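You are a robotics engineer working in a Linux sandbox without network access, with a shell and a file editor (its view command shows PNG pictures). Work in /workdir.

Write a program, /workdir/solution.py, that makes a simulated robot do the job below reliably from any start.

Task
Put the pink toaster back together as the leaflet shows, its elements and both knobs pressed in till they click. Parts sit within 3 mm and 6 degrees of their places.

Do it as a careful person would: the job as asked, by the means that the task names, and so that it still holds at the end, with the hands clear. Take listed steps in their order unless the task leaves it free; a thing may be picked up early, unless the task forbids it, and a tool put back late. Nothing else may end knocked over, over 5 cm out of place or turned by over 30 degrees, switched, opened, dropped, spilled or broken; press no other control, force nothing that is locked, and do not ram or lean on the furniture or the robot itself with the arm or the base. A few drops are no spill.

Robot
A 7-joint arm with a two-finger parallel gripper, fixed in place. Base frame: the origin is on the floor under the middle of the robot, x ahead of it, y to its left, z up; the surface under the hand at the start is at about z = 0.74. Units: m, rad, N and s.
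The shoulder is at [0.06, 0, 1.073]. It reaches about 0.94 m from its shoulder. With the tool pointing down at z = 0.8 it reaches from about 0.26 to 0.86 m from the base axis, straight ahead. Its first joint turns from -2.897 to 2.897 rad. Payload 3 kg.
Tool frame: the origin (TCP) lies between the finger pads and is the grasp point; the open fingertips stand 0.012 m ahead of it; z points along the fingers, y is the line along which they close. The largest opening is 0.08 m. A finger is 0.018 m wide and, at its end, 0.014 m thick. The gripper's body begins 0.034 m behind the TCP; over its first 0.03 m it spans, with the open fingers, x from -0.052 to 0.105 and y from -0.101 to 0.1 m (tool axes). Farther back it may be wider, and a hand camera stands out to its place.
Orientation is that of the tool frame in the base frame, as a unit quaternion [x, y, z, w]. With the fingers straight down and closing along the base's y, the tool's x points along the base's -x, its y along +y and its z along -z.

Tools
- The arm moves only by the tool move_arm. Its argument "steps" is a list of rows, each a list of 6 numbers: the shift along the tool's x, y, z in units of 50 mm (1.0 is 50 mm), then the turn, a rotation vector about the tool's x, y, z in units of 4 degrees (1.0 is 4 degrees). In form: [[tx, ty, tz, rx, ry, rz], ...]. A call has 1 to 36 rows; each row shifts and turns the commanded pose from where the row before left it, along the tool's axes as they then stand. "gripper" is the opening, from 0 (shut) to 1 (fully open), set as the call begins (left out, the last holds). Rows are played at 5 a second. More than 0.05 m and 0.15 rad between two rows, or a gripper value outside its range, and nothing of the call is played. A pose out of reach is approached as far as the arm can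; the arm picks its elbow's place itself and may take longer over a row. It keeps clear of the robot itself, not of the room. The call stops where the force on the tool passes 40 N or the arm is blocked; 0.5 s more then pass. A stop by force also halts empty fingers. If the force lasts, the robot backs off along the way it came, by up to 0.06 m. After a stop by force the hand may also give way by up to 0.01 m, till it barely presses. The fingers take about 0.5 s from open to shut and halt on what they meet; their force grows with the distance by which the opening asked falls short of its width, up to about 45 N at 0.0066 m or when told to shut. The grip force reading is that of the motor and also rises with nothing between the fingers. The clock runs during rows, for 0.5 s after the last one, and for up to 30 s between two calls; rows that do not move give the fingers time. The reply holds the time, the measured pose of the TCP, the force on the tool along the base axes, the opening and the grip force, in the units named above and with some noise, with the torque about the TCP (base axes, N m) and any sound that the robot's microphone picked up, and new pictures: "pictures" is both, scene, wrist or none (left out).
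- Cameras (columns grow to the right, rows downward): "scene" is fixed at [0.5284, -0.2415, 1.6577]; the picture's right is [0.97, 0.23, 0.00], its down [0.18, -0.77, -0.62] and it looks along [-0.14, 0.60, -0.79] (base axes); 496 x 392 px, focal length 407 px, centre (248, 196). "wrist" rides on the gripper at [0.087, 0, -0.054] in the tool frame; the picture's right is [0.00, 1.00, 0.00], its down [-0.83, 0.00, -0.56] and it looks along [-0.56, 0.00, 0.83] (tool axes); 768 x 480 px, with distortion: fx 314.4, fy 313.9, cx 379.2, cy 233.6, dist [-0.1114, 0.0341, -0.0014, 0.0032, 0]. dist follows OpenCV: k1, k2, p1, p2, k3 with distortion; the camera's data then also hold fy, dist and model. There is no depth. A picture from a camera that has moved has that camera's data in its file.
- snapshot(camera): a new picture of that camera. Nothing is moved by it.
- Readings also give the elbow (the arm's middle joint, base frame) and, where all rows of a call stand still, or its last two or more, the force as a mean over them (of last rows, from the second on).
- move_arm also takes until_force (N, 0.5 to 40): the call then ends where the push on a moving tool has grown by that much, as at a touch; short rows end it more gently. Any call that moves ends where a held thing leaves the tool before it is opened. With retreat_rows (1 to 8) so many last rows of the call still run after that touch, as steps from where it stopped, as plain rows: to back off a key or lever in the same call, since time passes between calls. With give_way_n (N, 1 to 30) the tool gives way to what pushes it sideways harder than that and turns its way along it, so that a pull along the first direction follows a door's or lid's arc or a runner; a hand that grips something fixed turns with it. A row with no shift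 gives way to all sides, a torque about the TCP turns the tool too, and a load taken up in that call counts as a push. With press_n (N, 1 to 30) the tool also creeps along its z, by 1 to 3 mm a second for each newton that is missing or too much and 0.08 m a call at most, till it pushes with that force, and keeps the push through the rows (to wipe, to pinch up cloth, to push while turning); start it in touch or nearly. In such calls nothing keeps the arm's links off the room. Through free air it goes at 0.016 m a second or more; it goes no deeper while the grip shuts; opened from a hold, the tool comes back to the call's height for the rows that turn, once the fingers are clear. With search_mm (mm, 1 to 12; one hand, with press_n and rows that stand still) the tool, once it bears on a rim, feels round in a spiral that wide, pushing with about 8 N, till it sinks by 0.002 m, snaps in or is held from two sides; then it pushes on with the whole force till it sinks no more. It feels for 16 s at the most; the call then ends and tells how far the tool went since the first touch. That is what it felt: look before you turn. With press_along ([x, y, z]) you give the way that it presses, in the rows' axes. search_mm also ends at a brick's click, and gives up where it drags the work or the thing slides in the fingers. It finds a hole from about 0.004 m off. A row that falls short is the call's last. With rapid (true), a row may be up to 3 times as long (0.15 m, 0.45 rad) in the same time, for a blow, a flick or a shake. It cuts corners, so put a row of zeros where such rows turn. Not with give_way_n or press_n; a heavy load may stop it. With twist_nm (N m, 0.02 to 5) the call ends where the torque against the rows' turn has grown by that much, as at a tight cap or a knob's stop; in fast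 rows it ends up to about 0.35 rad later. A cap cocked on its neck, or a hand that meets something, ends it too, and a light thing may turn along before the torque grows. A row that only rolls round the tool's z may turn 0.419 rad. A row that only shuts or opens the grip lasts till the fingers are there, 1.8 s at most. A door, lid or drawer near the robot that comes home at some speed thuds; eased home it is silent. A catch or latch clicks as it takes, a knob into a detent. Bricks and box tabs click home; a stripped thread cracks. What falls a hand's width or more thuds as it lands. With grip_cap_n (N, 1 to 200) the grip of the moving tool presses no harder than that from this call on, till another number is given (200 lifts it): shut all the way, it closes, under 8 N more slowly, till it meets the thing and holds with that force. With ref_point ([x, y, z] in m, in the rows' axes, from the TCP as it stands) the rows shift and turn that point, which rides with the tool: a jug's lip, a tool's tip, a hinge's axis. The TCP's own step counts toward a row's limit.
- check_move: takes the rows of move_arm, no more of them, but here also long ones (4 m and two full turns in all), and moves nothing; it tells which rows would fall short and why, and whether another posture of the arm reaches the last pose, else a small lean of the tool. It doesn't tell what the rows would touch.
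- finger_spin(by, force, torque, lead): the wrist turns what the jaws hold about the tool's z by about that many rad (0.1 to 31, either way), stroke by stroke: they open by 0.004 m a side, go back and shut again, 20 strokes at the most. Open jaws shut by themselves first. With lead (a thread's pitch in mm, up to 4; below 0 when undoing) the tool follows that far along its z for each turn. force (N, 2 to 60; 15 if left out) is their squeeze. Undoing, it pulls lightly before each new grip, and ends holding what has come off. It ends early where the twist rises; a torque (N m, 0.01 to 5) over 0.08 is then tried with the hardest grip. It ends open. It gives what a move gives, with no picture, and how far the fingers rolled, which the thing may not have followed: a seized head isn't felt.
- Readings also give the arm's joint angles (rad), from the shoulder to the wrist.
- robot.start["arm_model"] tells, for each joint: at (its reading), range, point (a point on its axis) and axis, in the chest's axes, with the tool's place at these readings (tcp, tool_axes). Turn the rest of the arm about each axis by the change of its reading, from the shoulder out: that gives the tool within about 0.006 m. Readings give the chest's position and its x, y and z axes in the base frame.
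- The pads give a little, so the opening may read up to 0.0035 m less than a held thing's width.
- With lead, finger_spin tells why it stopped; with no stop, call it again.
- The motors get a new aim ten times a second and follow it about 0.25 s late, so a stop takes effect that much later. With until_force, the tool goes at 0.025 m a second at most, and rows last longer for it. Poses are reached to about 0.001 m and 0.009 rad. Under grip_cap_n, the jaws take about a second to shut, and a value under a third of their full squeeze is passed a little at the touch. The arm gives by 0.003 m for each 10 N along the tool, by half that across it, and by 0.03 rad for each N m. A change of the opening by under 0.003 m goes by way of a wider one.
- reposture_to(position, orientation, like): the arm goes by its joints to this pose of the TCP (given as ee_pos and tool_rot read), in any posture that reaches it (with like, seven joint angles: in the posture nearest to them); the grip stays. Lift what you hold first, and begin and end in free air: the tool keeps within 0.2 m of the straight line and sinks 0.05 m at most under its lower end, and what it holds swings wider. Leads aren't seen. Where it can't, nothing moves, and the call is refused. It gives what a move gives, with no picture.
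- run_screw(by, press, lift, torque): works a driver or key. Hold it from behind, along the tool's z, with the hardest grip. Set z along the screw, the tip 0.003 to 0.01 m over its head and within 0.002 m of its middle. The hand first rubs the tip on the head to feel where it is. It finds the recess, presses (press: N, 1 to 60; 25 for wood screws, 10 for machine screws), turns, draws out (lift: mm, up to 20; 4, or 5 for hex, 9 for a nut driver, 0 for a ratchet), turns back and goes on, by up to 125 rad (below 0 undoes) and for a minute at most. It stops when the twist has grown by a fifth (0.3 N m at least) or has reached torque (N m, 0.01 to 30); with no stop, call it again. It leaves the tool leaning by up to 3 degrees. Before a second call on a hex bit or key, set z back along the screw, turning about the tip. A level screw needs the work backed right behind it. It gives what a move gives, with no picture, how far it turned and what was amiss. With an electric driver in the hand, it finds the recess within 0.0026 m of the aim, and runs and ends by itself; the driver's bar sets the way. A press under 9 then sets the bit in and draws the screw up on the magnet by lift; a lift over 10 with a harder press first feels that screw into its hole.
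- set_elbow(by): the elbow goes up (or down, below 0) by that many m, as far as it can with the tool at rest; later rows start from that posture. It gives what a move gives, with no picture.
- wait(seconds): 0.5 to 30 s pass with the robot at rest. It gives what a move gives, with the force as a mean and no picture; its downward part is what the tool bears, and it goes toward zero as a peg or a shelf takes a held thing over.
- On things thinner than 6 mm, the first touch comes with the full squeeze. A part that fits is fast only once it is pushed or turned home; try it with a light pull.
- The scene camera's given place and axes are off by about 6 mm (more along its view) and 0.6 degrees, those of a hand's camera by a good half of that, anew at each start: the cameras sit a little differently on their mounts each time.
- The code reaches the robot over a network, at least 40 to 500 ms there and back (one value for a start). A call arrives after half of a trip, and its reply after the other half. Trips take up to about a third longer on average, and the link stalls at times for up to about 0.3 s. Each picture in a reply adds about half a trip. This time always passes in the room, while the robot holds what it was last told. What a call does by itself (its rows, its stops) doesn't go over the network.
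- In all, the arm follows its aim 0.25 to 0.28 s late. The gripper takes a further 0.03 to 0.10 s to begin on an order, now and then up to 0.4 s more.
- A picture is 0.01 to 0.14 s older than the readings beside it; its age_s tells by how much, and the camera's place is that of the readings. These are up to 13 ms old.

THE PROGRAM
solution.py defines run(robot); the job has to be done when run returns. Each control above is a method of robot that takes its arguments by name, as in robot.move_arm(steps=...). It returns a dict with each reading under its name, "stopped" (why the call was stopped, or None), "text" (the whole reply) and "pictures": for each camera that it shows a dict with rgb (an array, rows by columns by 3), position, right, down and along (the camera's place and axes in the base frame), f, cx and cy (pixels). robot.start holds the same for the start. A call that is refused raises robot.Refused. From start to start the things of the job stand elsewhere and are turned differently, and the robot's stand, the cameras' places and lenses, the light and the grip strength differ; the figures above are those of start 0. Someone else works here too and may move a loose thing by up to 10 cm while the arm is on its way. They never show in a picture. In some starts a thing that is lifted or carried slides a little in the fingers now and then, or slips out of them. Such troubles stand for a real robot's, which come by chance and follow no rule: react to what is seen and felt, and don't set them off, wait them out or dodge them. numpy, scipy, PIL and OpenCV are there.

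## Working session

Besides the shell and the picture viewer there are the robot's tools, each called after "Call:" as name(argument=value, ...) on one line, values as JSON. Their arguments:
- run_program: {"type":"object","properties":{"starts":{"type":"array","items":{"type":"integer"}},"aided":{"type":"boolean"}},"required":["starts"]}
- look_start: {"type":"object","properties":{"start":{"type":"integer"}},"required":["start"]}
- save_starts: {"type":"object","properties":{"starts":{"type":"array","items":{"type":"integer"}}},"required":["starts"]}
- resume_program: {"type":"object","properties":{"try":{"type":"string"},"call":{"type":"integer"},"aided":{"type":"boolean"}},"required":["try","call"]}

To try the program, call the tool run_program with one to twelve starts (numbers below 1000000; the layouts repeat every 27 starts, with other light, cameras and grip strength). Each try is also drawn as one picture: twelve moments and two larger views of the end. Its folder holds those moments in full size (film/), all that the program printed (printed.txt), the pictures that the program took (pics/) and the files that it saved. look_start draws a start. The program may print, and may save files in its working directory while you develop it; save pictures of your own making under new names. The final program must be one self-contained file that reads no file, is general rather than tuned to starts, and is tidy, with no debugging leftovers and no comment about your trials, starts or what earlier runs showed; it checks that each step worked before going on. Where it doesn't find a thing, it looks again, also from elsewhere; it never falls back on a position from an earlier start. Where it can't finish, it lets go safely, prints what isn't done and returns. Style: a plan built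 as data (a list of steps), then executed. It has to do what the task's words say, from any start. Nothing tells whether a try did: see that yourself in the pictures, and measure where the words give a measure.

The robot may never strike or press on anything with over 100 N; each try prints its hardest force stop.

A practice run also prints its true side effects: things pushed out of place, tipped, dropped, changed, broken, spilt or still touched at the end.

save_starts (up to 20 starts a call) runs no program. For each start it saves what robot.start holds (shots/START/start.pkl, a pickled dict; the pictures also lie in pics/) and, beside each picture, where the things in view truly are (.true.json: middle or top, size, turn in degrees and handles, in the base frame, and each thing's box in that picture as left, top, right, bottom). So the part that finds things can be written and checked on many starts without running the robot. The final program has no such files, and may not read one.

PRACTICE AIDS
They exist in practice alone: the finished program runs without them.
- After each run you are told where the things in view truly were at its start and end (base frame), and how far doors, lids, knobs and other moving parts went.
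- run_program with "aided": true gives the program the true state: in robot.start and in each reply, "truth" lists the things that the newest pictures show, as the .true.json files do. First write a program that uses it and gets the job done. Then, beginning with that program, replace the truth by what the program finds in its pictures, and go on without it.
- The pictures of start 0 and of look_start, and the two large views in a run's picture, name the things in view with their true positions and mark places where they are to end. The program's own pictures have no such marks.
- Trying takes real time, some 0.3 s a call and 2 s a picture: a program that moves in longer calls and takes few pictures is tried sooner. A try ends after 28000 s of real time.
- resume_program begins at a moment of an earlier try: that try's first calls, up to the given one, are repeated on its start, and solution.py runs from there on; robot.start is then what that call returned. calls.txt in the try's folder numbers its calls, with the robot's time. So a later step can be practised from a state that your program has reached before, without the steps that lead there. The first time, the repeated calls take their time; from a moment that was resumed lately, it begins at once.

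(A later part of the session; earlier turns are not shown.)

```bash
cd /workdir && ls && ls p d && wc -l p/*.py d/*.py && cat build.sh && nproc
```

```text
build.sh
cal2.npy
cal2.pkl
d
dv.py
ed.py
fitdim.py
geo.py
lg.sh
m1.py
m2.py
mem.py
o1.txt
o2.txt
o_0.txt
o_18.txt
o_9.txt
p
pics
runs
shots
solution.py
src
start0
t1.py
t10.py
t11.py
t12.py
t13.py
t14.py
t15.py
t16.py
t17.py
t18.py
t19.py
t2.py
t20.py
t21.py
t22.py
t23.py
t24.py
t25.py
t26.py
t27.py
t28.py
t29.py
t3.py
t4.py
t5.py
t6.py
t7.py
t8.py
t9.py
tab.py
v
vw.py
d:
drop.py
spy.py
x1.py
x2.py

p:
a_geo.py
b_shapes.py
c_eyes.py
d_arm.py
e_parts.py
f_bench.py
g_guide.py
h_scout.py
i_planner.py
j_fitter.py
k_run.py
   74 p/a_geo.py
  256 p/b_shapes.py
  282 p/c_eyes.py
  162 p/d_arm.py
  146 p/e_parts.py
  111 p/f_bench.py
  132 p/g_guide.py
  164 p/h_scout.py
  119 p/i_planner.py
  263 p/j_fitter.py
   30 p/k_run.py
   48 d/drop.py
   87 d/spy.py
   24 d/x1.py
    6 d/x2.py
 1904 total
#!/bin/sh
cd /workdir; cat p/*.py "$@" > solution.py
2
```

```bash
cd /workdir && cat p/a_geo.py p/b_shapes.py
```

```text
"""Puts the pink toaster together in the order of its leaflet.

Lengths are in mm and angles in degrees. Once the toaster's base is found, all
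poses are 4 x 4 matrices in its frame: x toward the lever, y toward the back,
z up from the board that it stands on.
"""
import copy
import itertools
from dataclasses import dataclass
from functools import lru_cache

import cv2
import numpy as np
from numpy.linalg import inv, norm
from scipy import fft
from scipy.spatial.transform import Rotation


# ---------------------------------------------------------------- geometry

def shift(x=0.0, y=0.0, z=0.0):
    pose = np.eye(4)
    pose[:3, 3] = x, y, z
    return pose


def turn(axis, degrees):
    pose = np.eye(4)
    pose[:3, :3] = Rotation.from_euler(axis, degrees, degrees=True).as_matrix()
    return pose


def twist(six):
    """The pose for a shift and a rotation vector in radians."""
    pose = shift(*six[:3])
    pose[:3, :3] = Rotation.from_rotvec(six[3:]).as_matrix()
    return pose


def untwist(pose):
    return np.r_[pose[:3, 3], Rotation.from_matrix(pose[:3, :3]).as_rotvec()]


def apply(pose, points):
    return np.asarray(points, float) @ pose[:3, :3].T + pose[:3, 3]


def unit(vectors):
    return vectors / (norm(vectors, axis=-1, keepdims=True) + 1e-9)


def angle(a, b):
    return np.degrees(np.arccos(np.clip(unit(np.asarray(a, float)) @ unit(np.asarray(b, float)), -1, 1)))


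def wrap(degrees):
    return (degrees + 180) % 360 - 180


def yaw_of(pose):
    return np.degrees(np.arctan2(pose[1, 0], pose[0, 0]))


def around(point, reach):
    return point[0] - reach, point[0] + reach, point[1] - reach, point[1] + reach


def spins(count):
    return [turn('z', 360 * i / count) for i in range(count)]


def hand_at(point, heading, lean=0.0):
    """A tool pose. The camera faces the heading; a lean tips the fingers that way."""
    return shift(*point) @ turn('z', heading) @ turn('y', 180 - lean)


# ------------------------------------------------------------------ shapes
# A solid is a row (x0, x1, y0, y1, z0, z1, radius of its upright edges).
# An edge sample is a row (point, direction, radius, polarity). With a radius it lies on the
# outline of a rod; polarity 1 says that the left side is the brighter, seen from above.

def box(x0, x1, y0, y1, z0, z1, radius=0.0):
    return x0, x1, y0, y1, z0, z1, radius


def post(x, y, radius, z0, z1):
    return box(x - radius, x + radius, y - radius, y + radius, z0, z1, radius)


def line(a, b, polarity=0, radius=0.0, spacing=4.0):
    a, b = np.array(a, float), np.array(b, float)
    count = max(1, round(norm(b - a) / spacing))
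    return [(*(a + (b - a) * (i + .5) / count), *unit(b - a), radius, polarity) for i in range(count)]


def rod(a, b, radius, spacing=4.0):
    return line(a, b, 0, radius, spacing) + line(b, a, 0, radius, spacing)


def loop(x0, x1, y0, y1, z, polarity=0, radius=0.0, spacing=4.0):
    """A level rectangle with rounded corners; polarity 1 is bright inside."""
    samples = []
    centres = [(x1 - radius, y0 + radius), (x1 - radius, y1 - radius),
               (x0 + radius, y1 - radius), (x0 + radius, y0 + radius)]
    pieces = round(radius * np.pi / 2 / spacing)
    for k, (x, y) in enumerate(centres):
        for i in range(pieces):
            a = np.pi / 2 * (k - 1 + (i + .5) / pieces)
            samples.append((x + radius * np.cos(a), y + radius * np.sin(a), z, -np.sin(a), np.cos(a), 0, 0, polarity))
        out = radius * np.array([np.cos(np.pi / 2 * k), np.sin(np.pi / 2 * k)])
        a, b = centres[k] + out, centres[(k + 1) % 4] + out
        if norm(b - a) > 1:
            samples += line((*a, z), (*b, z), polarity, spacing=min(spacing, norm(b - a) / 2))
    return samples


def ring(x, y, z, radius, polarity=0):
    return loop(x - radius, x + radius, y - radius, y + radius, z, polarity, radius, min(2.5, radius / 2))


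def box_edges(x0, x1, y0, y1, z0, z1, radius=0.0):
    corners = list(itertools.product((x0, x1), (y0, y1), (z0, z1)))
    pairs = [(a, b) for a, b in itertools.combinations(corners, 2) if np.count_nonzero(np.subtract(a, b)) == 1]
    return [sample for a, b in pairs if norm(np.subtract(a, b)) > 5 for sample in line(a, b)]


def corners_of(solid):
    """The corners of a solid, with its rounded edges as chamfers."""
    x0, x1, y0, y1, z0, z1, radius = solid
    cut = .6 * radius
    return np.array([*itertools.product((x0, x1), (y0 + cut, y1 - cut), (z0, z1)),
                     *itertools.product((x0 + cut, x1 - cut), (y0, y1), (z0, z1))])


class Shape:
    """Solids for clearance and hiding, sharp edges for fitting, rough ones for searching.

    The edges of a plain shape only show where they are its outline.
    """

    def __init__(self, name, solids, edges=(), rough=(), plain=False):
        self.name, self.plain = name, plain
        self.solids = np.array(solids, float)
        self.edges = np.array(edges, float).reshape(-1, 8)
        self.all_edges = np.array([*edges, *rough], float).reshape(-1, 8)
        self.low, self.high = self.solids[:, 0:6:2].min(0), self.solids[:, 1:6:2].max(0)
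        self.middle, self.size = (self.low + self.high) / 2, self.high - self.low

    def distance(self, points):
        """From each point to the nearest solid; below zero inside."""
        bounds, radius = self.solids[:, :6].T[..., None], self.solids[:, 6:]
        x, y, z = (np.maximum(bounds[2 * i] - points[:, i], points[:, i] - bounds[2 * i + 1]) for i in range(3))
        x, y = x + radius, y + radius
        side = np.hypot(np.maximum(x, 0), np.maximum(y, 0)) + np.minimum(np.maximum(x, y), 0) - radius
        return (np.hypot(np.maximum(side, 0), np.maximum(z, 0)) + np.minimum(np.maximum(side, z), 0)).min(0)

    @lru_cache(maxsize=None)
    def hull(self):
        return Shape(self.name, [box(*np.c_[self.low, self.high].ravel(), self.solids[0, 6])])

    @lru_cache(maxsize=None)
    def skin(self, spacing):
        """Points all over the surface."""
        points = []
        for solid in self.solids:
            low, high, radius = solid[0:6:2], solid[1:6:2], solid[6]
            axes = [np.linspace(a, b, int(np.ceil((b - a) / spacing)) + 1) for a, b in zip(low, high)]
            grid = np.array(list(itertools.product(*axes)))
            core = grid[:, :2].clip(low[:2] + radius, high[:2] - radius)
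            grid[:, :2] = core + unit(grid[:, :2] - core) * norm(grid[:, :2] - core, axis=1)[:, None].clip(0, radius)
            points.append(grid[self.distance(grid) > -.5])
        return np.vstack(points)

    def backs(self, points, eye):
        """Which of the points the eye sees against the shape itself."""
        beyond = points[:, None] + unit(points - eye)[:, None] * np.arange(0, 30, 2)[:, None]
        return (self.distance(beyond.reshape(-1, 3)).reshape(len(points), -1) < 0).any(1)

    def hides(self, points, eye):
        """Which of the points a solid hides from the eye."""
        inset = .3 + .3 * self.solids[:, 6:] * (1, 1, 0)
        ray, enter, leave = eye - points + 1e-6, 0, 1
        for i in range(3):
            a, b = ((self.solids[:, 2 * i + k] + sign * inset[:, i])[:, None] for k, sign in ((0, 1), (1, -1)))
            a, b = (a - points[:, i]) / ray[:, i], (b - points[:, i]) / ray[:, i]
            enter, leave = np.maximum(enter, np.minimum(a, b)), np.minimum(leave, np.maximum(a, b))
        return (enter < leave).any(0)


BOARD_HEIGHT = 752.0
TABLE_Z, BASE_Z, PLATE_Z = -12.0, 30.0, 38.0
ROD_X, ROD_Y, ROD_TOP = 101.5, 21.0, 116.0
SHAFT = (-110.6, -21.8)

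BASE = Shape(
    'base',
    [box(-138, 138, -67.5, 67.5, 0, BASE_Z, 24), box(-76.5, 123.5, -53, 53, BASE_Z, PLATE_Z, 18),
     box(-32, 79, -81, -65, 0, 7), post(*SHAFT, 3, BASE_Z, 41),
     *(post(ROD_X, y, 3, PLATE_Z, ROD_TOP) for y in (-ROD_Y, ROD_Y))],
    [*(s for y in (-33, -9, 9, 33) for s in loop(-47, 78.3, y - 1.95, y + 1.95, PLATE_Z, -1)),
     *(s for y in (-42, 0, 42) for s in loop(-13.5, 37, y - 1.85, y + 1.85, PLATE_Z, -1)),
     *(s for y in (-ROD_Y, ROD_Y) for s in rod((ROD_X, y, 42), (ROD_X, y, 112), 3))],
    loop(-137.5, 137.5, -67, 67, 28, -1, 24) + loop(-76, 123, -52.5, 52.5, 37, 1, 18))

SPRING = Shape('spring', [post(0, 0, 7.5, 0, 30)],
               ring(0, 0, 1, 7.4) + ring(0, 0, 29, 7.4) + rod((0, 0, 1), (0, 0, 29), 7.2, 2.5))

KNOB = Shape('knob', [post(0, 0, 13, 0, 17), post(0, 0, 10.5, 17, 20)],
             ring(0, 0, 0, 13) + ring(0, 0, 0, 3.5) + ring(0, 0, 17, 13) + ring(0, 0, 20, 10.3)
             + rod((0, 0, 0), (0, 0, 17), 13, 2.5))

DIAL = Shape('dial', [post(0, 0, 16.6, 0, 15), post(0, 0, 14.2, 15, 18)],
             ring(0, 0, 0, 16.6) + ring(0, 0, 15, 16.6) + ring(0, 0, 18, 14.2) + rod((0, 0, 0), (0, 0, 15), 16.6, 2.5),
             plain=True)

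CARRIAGE = Shape(
    'carriage',
    [box(-10, 10, -31, 31, 0, 20), box(10, 62, -4.5, 4.5, 8, 14), post(55, 0, 3, 14, 26),
     box(-138, -10, -27, -15, 1.5, 4.7), box(-138, -10, 15, 27, 1.5, 4.7)],
    [*box_edges(-10, 10, -31, 31, 0, 20), *box_edges(10, 62, -4.5, 4.5, 8, 14),
     *ring(0, -ROD_Y, 20, 3.75, -1), *ring(0, ROD_Y, 20, 3.75, -1),
     *(s for y in (-ROD_Y, ROD_Y) for x in np.arange(-136, -12, 12.)
       for s in loop(x - 2, x + 2, y - 6, y + 6, 4.75, spacing=8))])

GUARD_FRAME = [box(-61.7, 61.7, -13.25, -10.75, 67.5, 76), box(-61.7, 61.7, 10.75, 13.25, 67.5, 76),
               box(-61.7, -59.2, -10.75, 10.75, 67.5, 76), box(59.2, 61.7, -10.75, 10.75, 67.5, 76),
               box(-61, 61, -13.2, -10.8, 0, 10.5), box(-61, 61, 10.8, 13.2, 0, 10.5)]
GUARD_WIRES = list(itertools.product(np.linspace(-60.3, 60.3, 9), (-12, 12)))
GUARD = Shape(
    'guard', GUARD_FRAME + [post(x, y, .8, 10.5, 67.5) for x, y in GUARD_WIRES],
    [*(s for solid in GUARD_FRAME for s in box_edges(*solid)),
     *(s for x, y in GUARD_WIRES for s in rod((x, y, 14), (x, y, 65), .8, 10))])

ELEMENT = Shape(
    'element', [box(-70, 70, -1.5, 1.5, 15.5, 99), box(-24, 24, -1.5, 1.5, 0, 15.5)],
    [*loop(-70, 70, -1.5, 1.5, 99, 1), *(s for x in (-70, 70) for y in (-1.5, 1.5) for s in line((x, y, 16), (x, y, 99))),
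     *(s for y in (-1.5, 1.5) for s in line((-70, y, 15.5), (70, y, 15.5), spacing=8))])

SHELL = Shape(
    'shell', [box(-105, 105, -57.5, 57.5, 0, 118, 25), box(-98, 98, -50, 50, 118, 130, 20)],
    [*loop(-76.05, 60.25, -34, -8, 130), *loop(-76.05, 60.25, 8, 34, 130), *loop(-89.7, 89.7, -42, 42, 130, 0, 15),
     *(s for x in (-76.05, 60.25) for y in (-33, 9) for s in line((x, y, 130), (x, y + 24, 130), spacing=2)),
     *(s for x in (-89.7, 89.7) for s in line((x, -27, 130), (x, 27, 130), spacing=1.5))],
    loop(-105, 105, -57.5, 57.5, 0, 0, 25))

TRAY = Shape(
    'tray', [box(-51, 51, 0, 109.5, 0, 5.5), box(-51, -48, 0, 105, 0, 12), box(48, 51, 0, 105, 0, 12),
             box(-48, 48, 106.5, 109.5, 0, 12), box(-54, 54, -2.75, 0, 0, 20), box(-18, 18, -19.5, -2.75, 3, 18)],
    [*(s for x in (-51, -48, 48, 51) for s in line((x, 0, 12), (x, 105, 12))),
     *(s for y in (106.5, 109.5) for s in line((-48, y, 12), (48, y, 12))),
     *loop(-48, 48, 0, 106.5, 5.5), *box_edges(-54, 54, -2.75, 0, 0, 20), *loop(-18, 18, -19.5, -2.75, 18, 1, 3)])

BOARD = Shape('board', [box(-432, 450, -208, 80, TABLE_Z, 0)])
TABLE = Shape('table', [box(-580, 607, -219, 290, -60, TABLE_Z)])
HOLDERS = Shape('holders', [box(320, 436, -86, 62, 0, 5), box(176, 292, -46, 22, 0, 12), box(248, 262, -186, -118, 0, 9),
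                            box(343, 364, -186, -118, 0, 8), box(-45, 125, 66, 82, 0, 18)])
PEGS = Shape('pegs', [post(-227, -162, 4, 0, 16), post(-227, -102, 4, 0, 16)])
ROOM = Shape('room', [
    box(612, 1200, -310, 290, -750, 175), box(-1200, 1200, 295, 400, -750, 1200),
    box(-1200, -215, -1300, -480, -750, 820),
    *(box(108, 531, 93 + 20 * i, 290, TABLE_Z, 23 + 33 * i) for i in range(8))])
LANE = Shape('lane', [box(-42, 89, -345, -68, 0, 40)])
BEHIND = Shape('behind', [box(-160, 260, 60, 300, TABLE_Z, 40)])
FOREARM = Shape('forearm', [box(-58, 58, -58, 58, -58, 58, 58)])

PALM = Shape('palm', [
    box(-18, 18, -102, 102, -50, -34), box(-24, 24, -102, 102, -70, -50), box(-32, 32, -102, 102, -126, -70),
    box(-52, -24, -20, 20, -85, -45), box(70, 97, -14, 14, -75, -48), box(80, 107, -14, 14, -90, -62),
    box(32, 90, -14, 14, -126, -75), post(0, 0, 46, -150, -100), post(0, 0, 60, -280, -150)])


@lru_cache(maxsize=None)
def fingers(opening):
    half = opening / 2
    one = [box(-9, 9, half, half + 14.5, -9, 12.4), box(-9.5, 9.5, half + 3, half + 21, -19, -9),
           box(-11, 11, half + 3, half + 27, -40, -19)]
    return Shape('fingers', one + [box(x0, x1, -y1, -y0, z0, z1) for x0, x1, y0, y1, z0, z1, _ in one])


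def hand_skin(opening, spacing=5):
    return np.vstack([fingers(round(opening)).skin(spacing), PALM.skin(2 * spacing)])


def gaps(points, things, most=30.0):
    """How near each point comes to each thing, which is a shape with its pose."""
    table = np.full((len(things), len(points)), float(most))
    for row, (shape, pose) in zip(table, things):
        local = (points - pose[:3, 3]) @ pose[:3, :3]
        near = np.logical_and.reduce([abs(local[:, i] - shape.middle[i]) < shape.size[i] / 2 + most for i in range(3)])
        if near.any():
            row[near] = np.minimum(shape.distance(local[near]), most)
    return table


def hidden(points, eye, things):
    """Which of the points the things hide from the eye."""
    covered = np.zeros(len(points), bool)
    for shape, pose in things:
        covered |= shape.hides(apply(inv(pose), points), apply(inv(pose), eye))
    return covered


class Relief:
    """Maps of the table: how high the uppermost thing is, how high any is close by, and how far off the nearest is.

    What hangs above the ceiling is left out.
    """
    CORNER, CELL, SIZE = np.array([-720, -420]), 3, np.array([480, 260])

    def __init__(self, things, ceiling=np.inf):
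        self.heights = np.full(self.SIZE[::-1], -BOARD_HEIGHT, np.float32)
        solids = [apply(pose, corners_of(solid)) for shape, pose in things for solid in shape.solids]
        for corners in sorted(solids, key=lambda corners: corners[:, 2].max()):
            if corners[:, 2].min() < ceiling:
                cv2.fillConvexPoly(self.heights, cv2.convexHull(self.cells(corners)), corners[:, 2].max())
        self.close_by = cv2.dilate(self.heights, cv2.getStructuringElement(cv2.MORPH_ELLIPSE, (13, 13)))
        self.room = self.CELL * cv2.distanceTransform((self.heights < 1).astype(np.uint8), cv2.DIST_L2, 5)

    def cells(self, points):
        return np.rint((points[:, :2] - self.CORNER) / self.CELL).clip(0, self.SIZE - 1).astype(np.int32)

    def at(self, points):
        """The index of the points into the maps."""
        return tuple(self.cells(points).T[::-1])

    def levels(self, area):
        """The heights of the surfaces in an area that a small part could stay on."""
        (x0, y0), (x1, y1) = self.cells(np.reshape(area, (2, 2)).T)
        heights, counts = np.unique(self.heights[y0:y1, x0:x1].round(), return_counts=True)
        return heights[(counts > 40) & (abs(heights) < 170)].tolist()
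```

```bash
cd /workdir && cat p/c_eyes.py p/d_arm.py
```

```text
# ------------------------------------------------------------------ seeing

KNEE = .04  # the slope of log brightness, per pixel, at which an edge counts as half sure


def camera_pose(picture):
    pose = shift(*np.multiply(picture['position'], 1e3))
    axes = np.transpose([picture['right'], picture['down'], picture['along']])
    pose[:3, :3] = Rotation.from_matrix(axes).as_matrix()
    return pose


def sample(image, pixels):
    return cv2.remap(image, pixels.astype(np.float32), None, cv2.INTER_LINEAR)


def grey(image):
    return (image[..., 0] + image[..., 1] + image[..., 2]) / 3


def slopes(image):
    return [cv2.Scharr(image, -1, *order, scale=1 / 32) for order in ((1, 0), (0, 1))]


class View:
    """A picture, freed of distortion, as log colour, with its camera's pose."""

    def __init__(self, picture, pose):
        self.pose = pose
        height, width = picture['rgb'].shape[:2]
        f, cx, cy = picture['f'], picture['cx'], picture['cy']
        lens = np.array([[f, 0, cx], [0, picture.get('fy', f), cy], [0, 0, 1.]])
        self.lens = np.array([[f, 0, cx + 40], [0, f, cy + 26], [0, 0, 1.]])
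        u, v = cv2.initUndistortRectifyMap(lens, np.array(picture.get('dist', [0] * 5), float), None,
                                           self.lens, (width + 80, height + 52), cv2.CV_32FC1)
        flat = cv2.remap(picture['rgb'].astype(np.float32), u, v, cv2.INTER_CUBIC, borderMode=cv2.BORDER_REPLICATE)
        self.image = np.log(cv2.GaussianBlur(flat, (0, 0), .6).clip(0) + 20)
        self.slopes = slopes(self.image)
        self.grain = np.sqrt(cv2.cornerMinEigenVal(grey(self.image), 7).clip(0))
        self.usable = ((u > 2) & (u < width - 3) & (v > 2) & (v < height - 3)).astype(np.float32)

    def project(self, points):
        local = apply(inv(self.pose), points) @ self.lens.T
        return local[..., :2] / np.maximum(local[..., 2:], 1)

    def sees(self, points):
        ahead = apply(inv(self.pose), points)[:, 2] > 15
        return ahead & (sample(self.usable, self.project(points)[None].clip(-9, 9999))[0] > .9)

    def without(self, things, margin, above=-np.inf):
        """The same view, with what the things cover marked as unusable, as far as they rise above a height."""
        view = copy.copy(self)
        view.usable = self.usable.copy()
        for shape, pose in things:
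            for solid in shape.solids:
                corners = apply(pose, corners_of(solid))
                if corners[:, 2].max() > above and apply(inv(self.pose), corners)[:, 2].min() > 1:
                    hull = cv2.convexHull(self.project(corners).clip(-9999, 9999).astype(np.int32))
                    cv2.fillConvexPoly(view.usable, hull, 0)
                    cv2.polylines(view.usable, [hull], True, 0, 2 * margin)
        return view

    def from_above(self, image, corner, cell, size):
        """An image of this view laid on the level plane through the corner, and how much each cell of it tells."""
        to_camera = inv(self.pose)[:3]
        warp = self.lens @ np.c_[to_camera[:, :2] * cell, to_camera @ (*corner, 1)]
        flags = cv2.INTER_LINEAR | cv2.WARP_INVERSE_MAP
        columns, rows = np.arange(size[0], dtype=np.float32), np.arange(size[1], dtype=np.float32)[:, None]
        (a, b, c), (x, y, z) = warp[2].tolist(), (self.pose[:3, 3] - corner).tolist()
        steep = z ** 2 / (z ** 2 + (columns * cell - x) ** 2 + (rows * cell - y) ** 2)
        return (cv2.warpPerspective(image, warp, size, flags=flags, borderMode=cv2.BORDER_REPLICATE),
                cv2.warpPerspective(self.usable, warp, size, flags=flags) * (a * columns + b * rows + c > 15) * steep ** 2)


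def edge_planes(views, corner, cell, size):
    """The edges that the views agree on in a level plane, as complex directions, with and without sign."""
    signed, unsigned = np.zeros((2, *size[::-1]), np.complex64)
    seen = np.full(size[::-1], .3 if len(views) > 1 else .01, np.float32)
    for view in views:
        image, weight = view.from_above(view.image, corner, cell, size)
        x, y, width, height = cv2.boundingRect((weight > .04).astype(np.uint8))
        if width > 2 and height > 2:
            part = np.s_[y:y + height, x:x + width]
            across, down = slopes(image[part])
            slope = grey(across) + 1j * grey(down)
            double = grey(across ** 2 - down ** 2) + 2j * grey(across * down)
            signed[part] += slope * (weight[part] * abs(slope) / (abs(slope) ** 2 + KNEE ** 2))
            unsigned[part] += double * (weight[part] / (abs(double) + KNEE ** 2))
            seen[part] += weight[part]
    return signed / seen, unsigned / seen


@dataclass
class Finish:
    """How a surface looks: log red over green, log green over blue, and the least grain."""
    red: float
    yellow: float
    grain: float = 1e-6

    def likeness(self, colour, grain):
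        off = np.hypot(colour[..., 0] - colour[..., 1] - self.red, colour[..., 1] - colour[..., 2] - self.yellow)
        return (2.2 - off / .2).clip(0, 1) * (grain / self.grain).clip(0, 1) ** 2

    def share(self, views, points, others):
        """How many of the points look like it, where the views show them."""
        votes = []
        for view in views:
            seen = view.sees(points) & ~hidden(points, view.pose[:3, 3], others)
            if seen.any():
                pixels = view.project(points[seen])[None]
                votes.extend(self.likeness(sample(view.image, pixels), sample(view.grain, pixels))[0])
        return np.mean(votes) if votes else 0.0

    def spots(self, views, area, height, width, keep):
        """Where in the area, at about that height, there are patches of it that are about so wide."""
        corner, cell = np.array((*area[0::2], height)), 2
        size = tuple(int(n) + 1 for n in (area[1::2] - corner[:2]) / cell)
        planes = [view.from_above(self.likeness(view.image, view.grain), corner, cell, size) for view in views]
        votes = sum(image * weight for image, weight in planes) / (.3 + sum(weight for _, weight in planes))
        votes = cv2.GaussianBlur(votes, (0, 0), width / cell / 3) - cv2.GaussianBlur(votes, (0, 0), width / cell)
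        return [point for point, _ in peaks(votes, corner, cell, keep, width, ROOM.solids)]


def peaks(scores, corner, cell, keep, apart, barred):
    """The highest points of a map that lie off the barred solids, each with its cell."""
    scores = scores.copy()
    xs, ys = (corner[i] + cell * np.arange(scores.shape[1 - i]) for i in (0, 1))
    for x0, x1, y0, y1, *_ in barred:
        scores[np.ix_((y0 < ys) & (ys < y1), (x0 < xs) & (xs < x1))] = -np.inf
    for _ in range(keep):
        row, column = np.unravel_index(scores.argmax(), scores.shape)
        yield (xs[column], ys[row]), (row, column)
        cv2.circle(scores, (int(column), int(row)), round(apart / cell), -np.inf, -1)


def search(shape, views, rest, area, period=360, cell=1.5, keep=4, barred=ROOM.solids):
    """The likeliest poses of a shape that rests as given, by its level edges: in the area, off the barred solids."""
    edges = shape.all_edges
    points, along = apply(rest, edges[:, :3]), edges[:, 3:6] @ rest[:3, :3].T
    side = np.cross(along, (0, 0, 1))
    points += edges[:, 6:7] * side
    covered = [shape.hides(apply(inv(rest), points + s * side), apply(inv(rest), (0, 0, 1e5))) for s in (-.6, .6)]
    used = (np.abs(along[:, 2]) < .3) & ~covered[0] & ~covered[1]
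    points, along, polarity = points[used], along[used], edges[used, 7]
    middle = (points[:, :2].min(0) + points[:, :2].max(0)) / 2
    place, left = (points[:, :2] - middle) @ (1, 1j), along[:, :2] @ (1j, -1)
    radius = np.abs(place).max()
    low, high = np.array(area[0::2], float), np.array(area[1::2], float)
    corner = low - radius
    size = tuple(fft.next_fast_len(int(n) + 2) for n in (high - low + 2 * radius) / cell)
    levels, layers = np.round(points[:, 2] / (3 * cell)), []
    for level in np.unique(levels):
        if np.mean(levels == level) > .08:
            planes = edge_planes(views, (*corner, points[levels == level, 2].mean()), cell, size)
            for order, chosen in ((1, polarity != 0), (2, polarity == 0)):
                if (chosen & (levels == level)).any():
                    layers.append((fft.fft2(planes[order - 1]), order, chosen & (levels == level)))
    best, best_yaw = np.full(size[::-1], -np.inf, np.float32), np.zeros(size[::-1])
    for yaw in np.arange(0, period, np.degrees(1.5 * cell / radius)):
        spin, total = np.exp(1j * np.radians(yaw)), 0
        for spectrum, order, chosen in layers:
            at = place[chosen] * spin / cell
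            pattern = np.zeros(size[::-1], np.complex64)
            np.add.at(pattern, (np.rint(at.imag).astype(int), np.rint(at.real).astype(int)),
                      (left[chosen] * spin) ** order * (polarity[chosen] if order == 1 else 1))
            total = total + spectrum * fft.fft2(pattern).conj()
        score = cv2.GaussianBlur(np.ascontiguousarray(fft.ifft2(total).real), (0, 0), .6)
        best_yaw[score > best] = yaw
        best = np.maximum(best, score)
    first, last = int(radius / cell), ((high - corner) / cell).astype(int) + 1
    best, best_yaw = (plane[first:last[1], first:last[0]] for plane in (best, best_yaw))
    return [shift(*point) @ turn('z', best_yaw[at]) @ shift(*-middle) @ rest
            for point, at in peaks(best, corner + first * cell, cell, keep, 5 * cell, barred)]


def match(view, shape, pose, window, others=()):
    """Pairs the shape's visible edge samples with edges of the picture.

    Gives the samples' points, the picture's edges as planes through the lens, and their strengths.
    """
    edges = shape.all_edges if window > 2.5 else shape.edges
    eye = apply(inv(pose), view.pose[:3, 3])
    own = edges[:, :3] + edges[:, 6:7] * unit(np.cross(edges[:, 3:6], eye - edges[:, :3]))
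    points = apply(pose, own)
    seen = view.sees(points) & ~shape.hides(own, eye)
    seen &= norm(np.cross(edges[:, 3:6], unit(eye - own)), axis=1) > .25
    if shape.plain:
        side = .8 * unit(np.cross(edges[:, 3:6], eye - own))
        seen &= ~(shape.backs(own + side, eye) & shape.backs(own - side, eye))
    seen[seen] = ~hidden(points[seen], view.pose[:3, 3], others)
    if not seen.any():
        return np.zeros((0, 3)), np.zeros((0, 3)), np.zeros(0)
    edges, own, points = edges[seen], own[seen], points[seen]
    pixels = view.project(points)
    along = unit(view.project(points + edges[:, 3:6] @ pose[:3, :3].T) - pixels)
    left = np.c_[along[:, 1], -along[:, 0]]
    steps = np.arange(-round(4 * window) - 2, round(4 * window) + 3) / 2
    across, down = (sample(s, pixels[:, None] + steps[:, None] * left[:, None]) for s in view.slopes)
    normal = across * left[:, 0, None, None] + down * left[:, 1, None, None]
    power = grey(normal ** 2)
    slope = np.where(edges[:, 7:], (edges[:, 7:] * grey(normal)).clip(0), power ** .5)
    strength = slope ** 2 / (slope ** 2 + KNEE ** 2) * (power / (grey(across ** 2 + down ** 2) + 1e-9)) ** 2
    peak = (slope[:, 1:-1] >= slope[:, :-2]) & (slope[:, 1:-1] > slope[:, 2:])
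    merit = peak * strength[:, 1:-1] * np.exp(-.5 * (steps[1:-1] / window) ** 2)
    rows, k = np.arange(len(own)), merit.argmax(1) + 1
    before, top, after = (slope[rows, k + i] for i in (-1, 0, 1))
    offset = steps[k] + (.25 * (after - before) / (2 * top - before - after + 1e-9)).clip(-.5, .5)
    planes = np.c_[left, -(left * pixels).sum(1) - offset] @ view.lens
    return own, planes, strength[rows, k] * peak[rows, k - 1]


def misfit(pose, points, planes):
    """Pixel distances of the matches with the shape so posed before the camera, and how
    they change with a twist of the shape and with one of the camera."""
    local = apply(pose, points)
    distance = (planes * local).sum(1) / local[:, 2]
    pull = (planes - distance[:, None] * (0, 0, 1)) / local[:, 2:]
    own = pull @ pose[:3, :3]
    return distance, np.c_[own, np.cross(points, own)], -np.c_[pull, np.cross(local, pull)]


def solve(distance, change, strength, window, offset, freedom):
    """One robust least-squares step; the freedom is how far each unknown may stray."""
    weighted = change.T * strength / (1 + (distance / (.6 * window)) ** 2) / (4 * window ** 2)
    stiffness = 1 / np.square(freedom)
    return -np.linalg.solve(weighted @ change + np.diag(stiffness), weighted @ distance + stiffness * offset)


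def agreement(distance, strength):
    return float((strength * np.exp(-.5 * (distance / .8) ** 2)).sum() / (len(distance) + 10))


def best(fits):
    return max(fits, key=lambda fit: fit[1])


def refine(shape, views, guess, freedom, windows=(4, 3, 2, 1.5, 1, 1), others=(), axes=None):
    """The shape's pose near the guess, and the share of its edges that the pictures show there.

    The freedom holds three shifts and three turns along the axes, which are level unless given.
    """
    axes = shift(*apply(guess, shape.middle)) if axes is None else axes
    moved, inner, freedom = axes, inv(axes) @ guess, np.r_[freedom[:3], np.radians(freedom[3:])]
    for window in windows:
        matches = [match(view, shape, moved @ inner, window, others) for view in views]
        strength = np.concatenate([m[2] for m in matches])
        for _ in range(3):
            terms = [misfit(inv(view.pose) @ moved, apply(inner, m[0]), m[1]) for view, m in zip(views, matches)]
            distance, change = (np.concatenate([t[i] for t in terms]) for i in (0, 1))
            moved = moved @ twist(solve(distance, change, strength, window, untwist(inv(axes) @ moved), freedom))
    return moved @ inner, agreement(distance, strength)


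def refine_hold(shape, view, hand, hold):
    """Where a shape is in the hand, which it may have slid or turned in, and its score."""
    def fit(start, *windows):
        return refine(shape, [view], start @ hold, (1, .4, 1, .4, 1, .4), windows, axes=start)

    starts = [shift(z=-drop) @ hand @ turn('y', tilt) for drop in range(-3, 12, 2) for tilt in range(-8, 9)]
    starts.sort(key=lambda start: -fit(start, 2.5)[1])
    pose, score = best(fit(start, 2, 1.5, 1, 1) for start in starts[:4])
    return inv(hand) @ pose, score


def calibrate(views, poses):
    """The base's pose and the hand camera's mounting error, from the base as each view has it."""
    given, base, mount = [view.pose for view in views], poses[0], np.eye(4)
    freedom = np.r_[[50] * 3, [.1] * 3, [8] * 3, [.02] * 3]
    for window in (8, 1.5, 1, 1):
        matches = [match(view, BASE, pose, min(window, 1.5)) for view, pose in zip(views, poses)]
        strength = np.concatenate([m[2] for m in matches])
        for _ in range(5):
            terms = [misfit(inv(camera @ mount) @ base, *m[:2]) for camera, m in zip(given, matches)]
            distance, *changes = (np.concatenate([t[i] for t in terms]) for i in (0, 1, 2))
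            step = solve(distance, np.hstack(changes), strength, window, np.r_[np.zeros(6), untwist(mount)], freedom)
            base, mount = base @ twist(step[:6]), mount @ twist(step[6:])
        for view, camera in zip(views, given):
            view.pose = camera @ mount
        poses = [base] * len(views)
    return base, mount, agreement(distance, strength)


# ------------------------------------------------------------------ moving

SHOULDER = (60, 0, 1073)
WRIST_MIDDLE = 45
UPPER_ARM, LOWER_ARM, FOREARM_RADIUS = 326.6, 392.8, 58


class Setback(Exception):
    """A step did not work out; the message tells how."""


def poses_between(poses, step, turn_step):
    """Evenly spaced poses that lead through the given ones in straight lines."""
    between = [poses[0]]
    for start, end in zip(poses, poses[1:]):
        way = untwist(inv(start) @ end)
        count = int(max(1, np.ceil(norm(way[:3]) / step), np.ceil(np.degrees(norm(way[3:])) / turn_step)))
        between += [start @ twist(way * (i + 1) / count) for i in range(count)]
    return between


def rows_between(poses, step, turn_step):
    poses = poses_between(poses, step, turn_step)
    units = np.r_[[50] * 3, np.radians([4] * 3)]
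    return [(untwist(inv(start) @ end) / units).tolist() for start, end in zip(poses, poses[1:])]


class Arm:
    """The robot's controls, in the working frame. The aim is the commanded pose."""

    def __init__(self, robot):
        self.robot, self.reply = robot, robot.start
        self.frame, self.mount, self.shoulder = np.eye(4), np.eye(4), np.array(SHOULDER, float)
        self.aim = self.pose
        self.lens = inv(self.pose) @ camera_pose(robot.start['pictures']['wrist'])
        self.heard = ''

    @property
    def pose(self):
        pose = shift(*np.multiply(self.reply['ee_pos'], 1e3))
        pose[:3, :3] = Rotation.from_quat(self.reply['tool_rot']).as_matrix()
        return inv(self.frame) @ pose

    @property
    def opening(self):
        return self.reply['gripper_width'] * 1e3

    @property
    def force(self):
        return np.array(self.reply.get('mean force', self.reply['contact_force'])) @ self.frame[:3, :3]

    def work_in(self, frame):
        self.aim = inv(frame) @ self.frame @ self.aim
        self.frame, self.shoulder = frame, apply(inv(frame), SHOULDER)

    def move(self, *poses, step=40, turn_step=7.5, rest=0, opening=None, **options):
        """Goes through the poses and tells why it stopped short, if it did."""
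        rows = rows_between([self.aim, *poses], step, turn_step) + [[0] * 6] * rest
        if opening is not None:
            options['gripper'] = float(np.clip(opening / 80, 0, 1))
        for first in range(0, len(rows), 36):
            self.reply = self.robot.move_arm(steps=rows[first:first + 36], **options)
            self.heard += self.reply.get('heard', '')
            if self.reply['stopped'] or 'press_n' in options:
                self.aim = self.pose
                return self.reply['stopped']
        self.aim = poses[-1] if poses else self.aim
        error = untwist(inv(self.aim) @ self.pose)
        if norm(error[:3]) > 12 or norm(error[3:]) > .08:
            self.aim = self.pose
            return 'the pose is out of reach'
        if norm(self.force) < 2:
            self.aim = self.aim @ twist(.3 * error)
        return None

    def grip(self, opening, **options):
        self.move(rest=3, opening=opening, **options)

    def reaches(self, *poses):
        rows = rows_between([self.aim, *poses], 1000, 90)
        return not self.robot.check_move(steps=rows).get('would fall short')

    def look(self):
        picture = self.robot.snapshot(camera='wrist')['pictures']['wrist']
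        view = View(picture, inv(self.frame) @ camera_pose(picture) @ self.mount)
        return view.without([(fingers(round(self.opening)), self.pose)], 7)

    def wrist(self, pose):
        return apply(pose, (*88 * unit(apply(inv(pose), self.shoulder)[:2]), -207))

    def forearm(self, pose):
        """Points along the middle of the forearm, from the wrist on, as low as it may come."""
        wrist = self.wrist(pose)
        return wrist + np.arange(0, 310, 50)[:, None] * unit(self.shoulder - wrist)

    def bend(self, pose):
        """How far the tool is bent down from the line of the forearm, with the elbow up."""
        reach = self.wrist(pose) - self.shoulder
        stretch = norm(reach)
        inner = np.arccos(np.clip((LOWER_ARM ** 2 + stretch ** 2 - UPPER_ARM ** 2) / (2 * LOWER_ARM * stretch), -1, 1))
        tool = np.arctan2(-pose[2, 2], pose[:2, 2] @ unit(reach[:2]))
        return np.degrees(tool - inner + np.arcsin(reach[2] / stretch)) - 12

    def lift_elbow(self):
        """Brings the elbow back up if it has sunk to one side."""
        elbow = apply(inv(self.frame), np.multiply(self.reply['elbow'], 1e3))
        across = unit(np.cross(self.wrist(self.pose) - self.shoulder, (0, 0, 1)))
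        if abs((elbow - self.shoulder) @ across) > 60 and self.bend(self.pose) > 15:
            self.reply = self.robot.set_elbow(by=.3)

    def is_wound(self):
        """Whether the upper arm or the forearm has rolled over."""
        return np.abs(self.reply['joint angles'])[[2, 4]].max() > 1.7

    def unwind(self):
        """Brings the tool, which points down with the camera outward, back to where it is with the elbow up."""
        x, y, _ = self.reply['ee_pos']
        self.reply = self.robot.reposture_to(position=self.reply['ee_pos'], orientation=self.reply['tool_rot'],
                                             like=[float(np.arctan2(y, x)), 0, 0, 2, 0, 1.1, 0])
        self.aim = self.pose

    def drawn_in(self, pose):
        """The pose, moved toward the shoulder as far as it takes to bring it within easy reach."""
        reach = self.wrist(pose) - self.shoulder
        excess = norm(reach[:2]) - np.sqrt(max(0, 700 ** 2 - reach[2] ** 2))
        return shift(*-max(0, excess) * unit(reach[:2])) @ pose

    def bearing(self, pose):
        """The direction from the shoulder to the tool."""
        return np.degrees(np.arctan2(*(pose[:3, 3] - self.shoulder)[1::-1]))

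    def heading(self, pose):
        """Where the camera faces, counted so that the wrist's stop lies at both ends of the scale."""
        middle = self.bearing(pose) + WRIST_MIDDLE
        return middle + wrap(np.degrees(np.arctan2(-pose[0, 1], pose[1, 1])) - middle)

    def strain(self, pose):
        """How near a pose takes the arm to the end of its reach or the wrist to one of its stops."""
        stretch, bend = norm(self.wrist(pose) - self.shoulder), self.bend(pose)
        swing = abs(self.heading(pose) - self.bearing(pose) - WRIST_MIDDLE)
        if stretch > 714 or swing > 175 or bend < -20:
            return np.inf
        return max(0, stretch - 640) / 25 + max(0, 20 - bend) / 6 + max(0, swing - 125) / 15 + swing / 300

    def sweep(self, start, end):
        """Poses from start to end that turn the wrist the way it can go."""
        def posture(pose):
            bearing, heading = self.bearing(pose), self.heading(pose)
            tilt = untwist(turn('z', -bearing) @ pose @ inv(hand_at((0, 0, 0), heading - bearing)))[3:]
            return np.r_[bearing, heading - bearing, pose[:3, 3], tilt]

        first, last = posture(start), posture(end)
        return [shift(*p[2:5]) @ turn('z', p[0]) @ twist((0, 0, 0, *p[5:])) @ hand_at((0, 0, 0), p[1])
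                for p in np.linspace(first, last, 2 + int(abs(last - first)[:2].max() // 45))[1:]]

    def facing(self, target, distance, heading, elevation):
        """The tool pose from which the camera looks down at the target."""
        pose = hand_at((0, 0, 0), heading, 56 - elevation)
        camera = pose @ self.lens
        return shift(*(target - camera[:3, 3] - distance * camera[:3, 2])) @ pose
```

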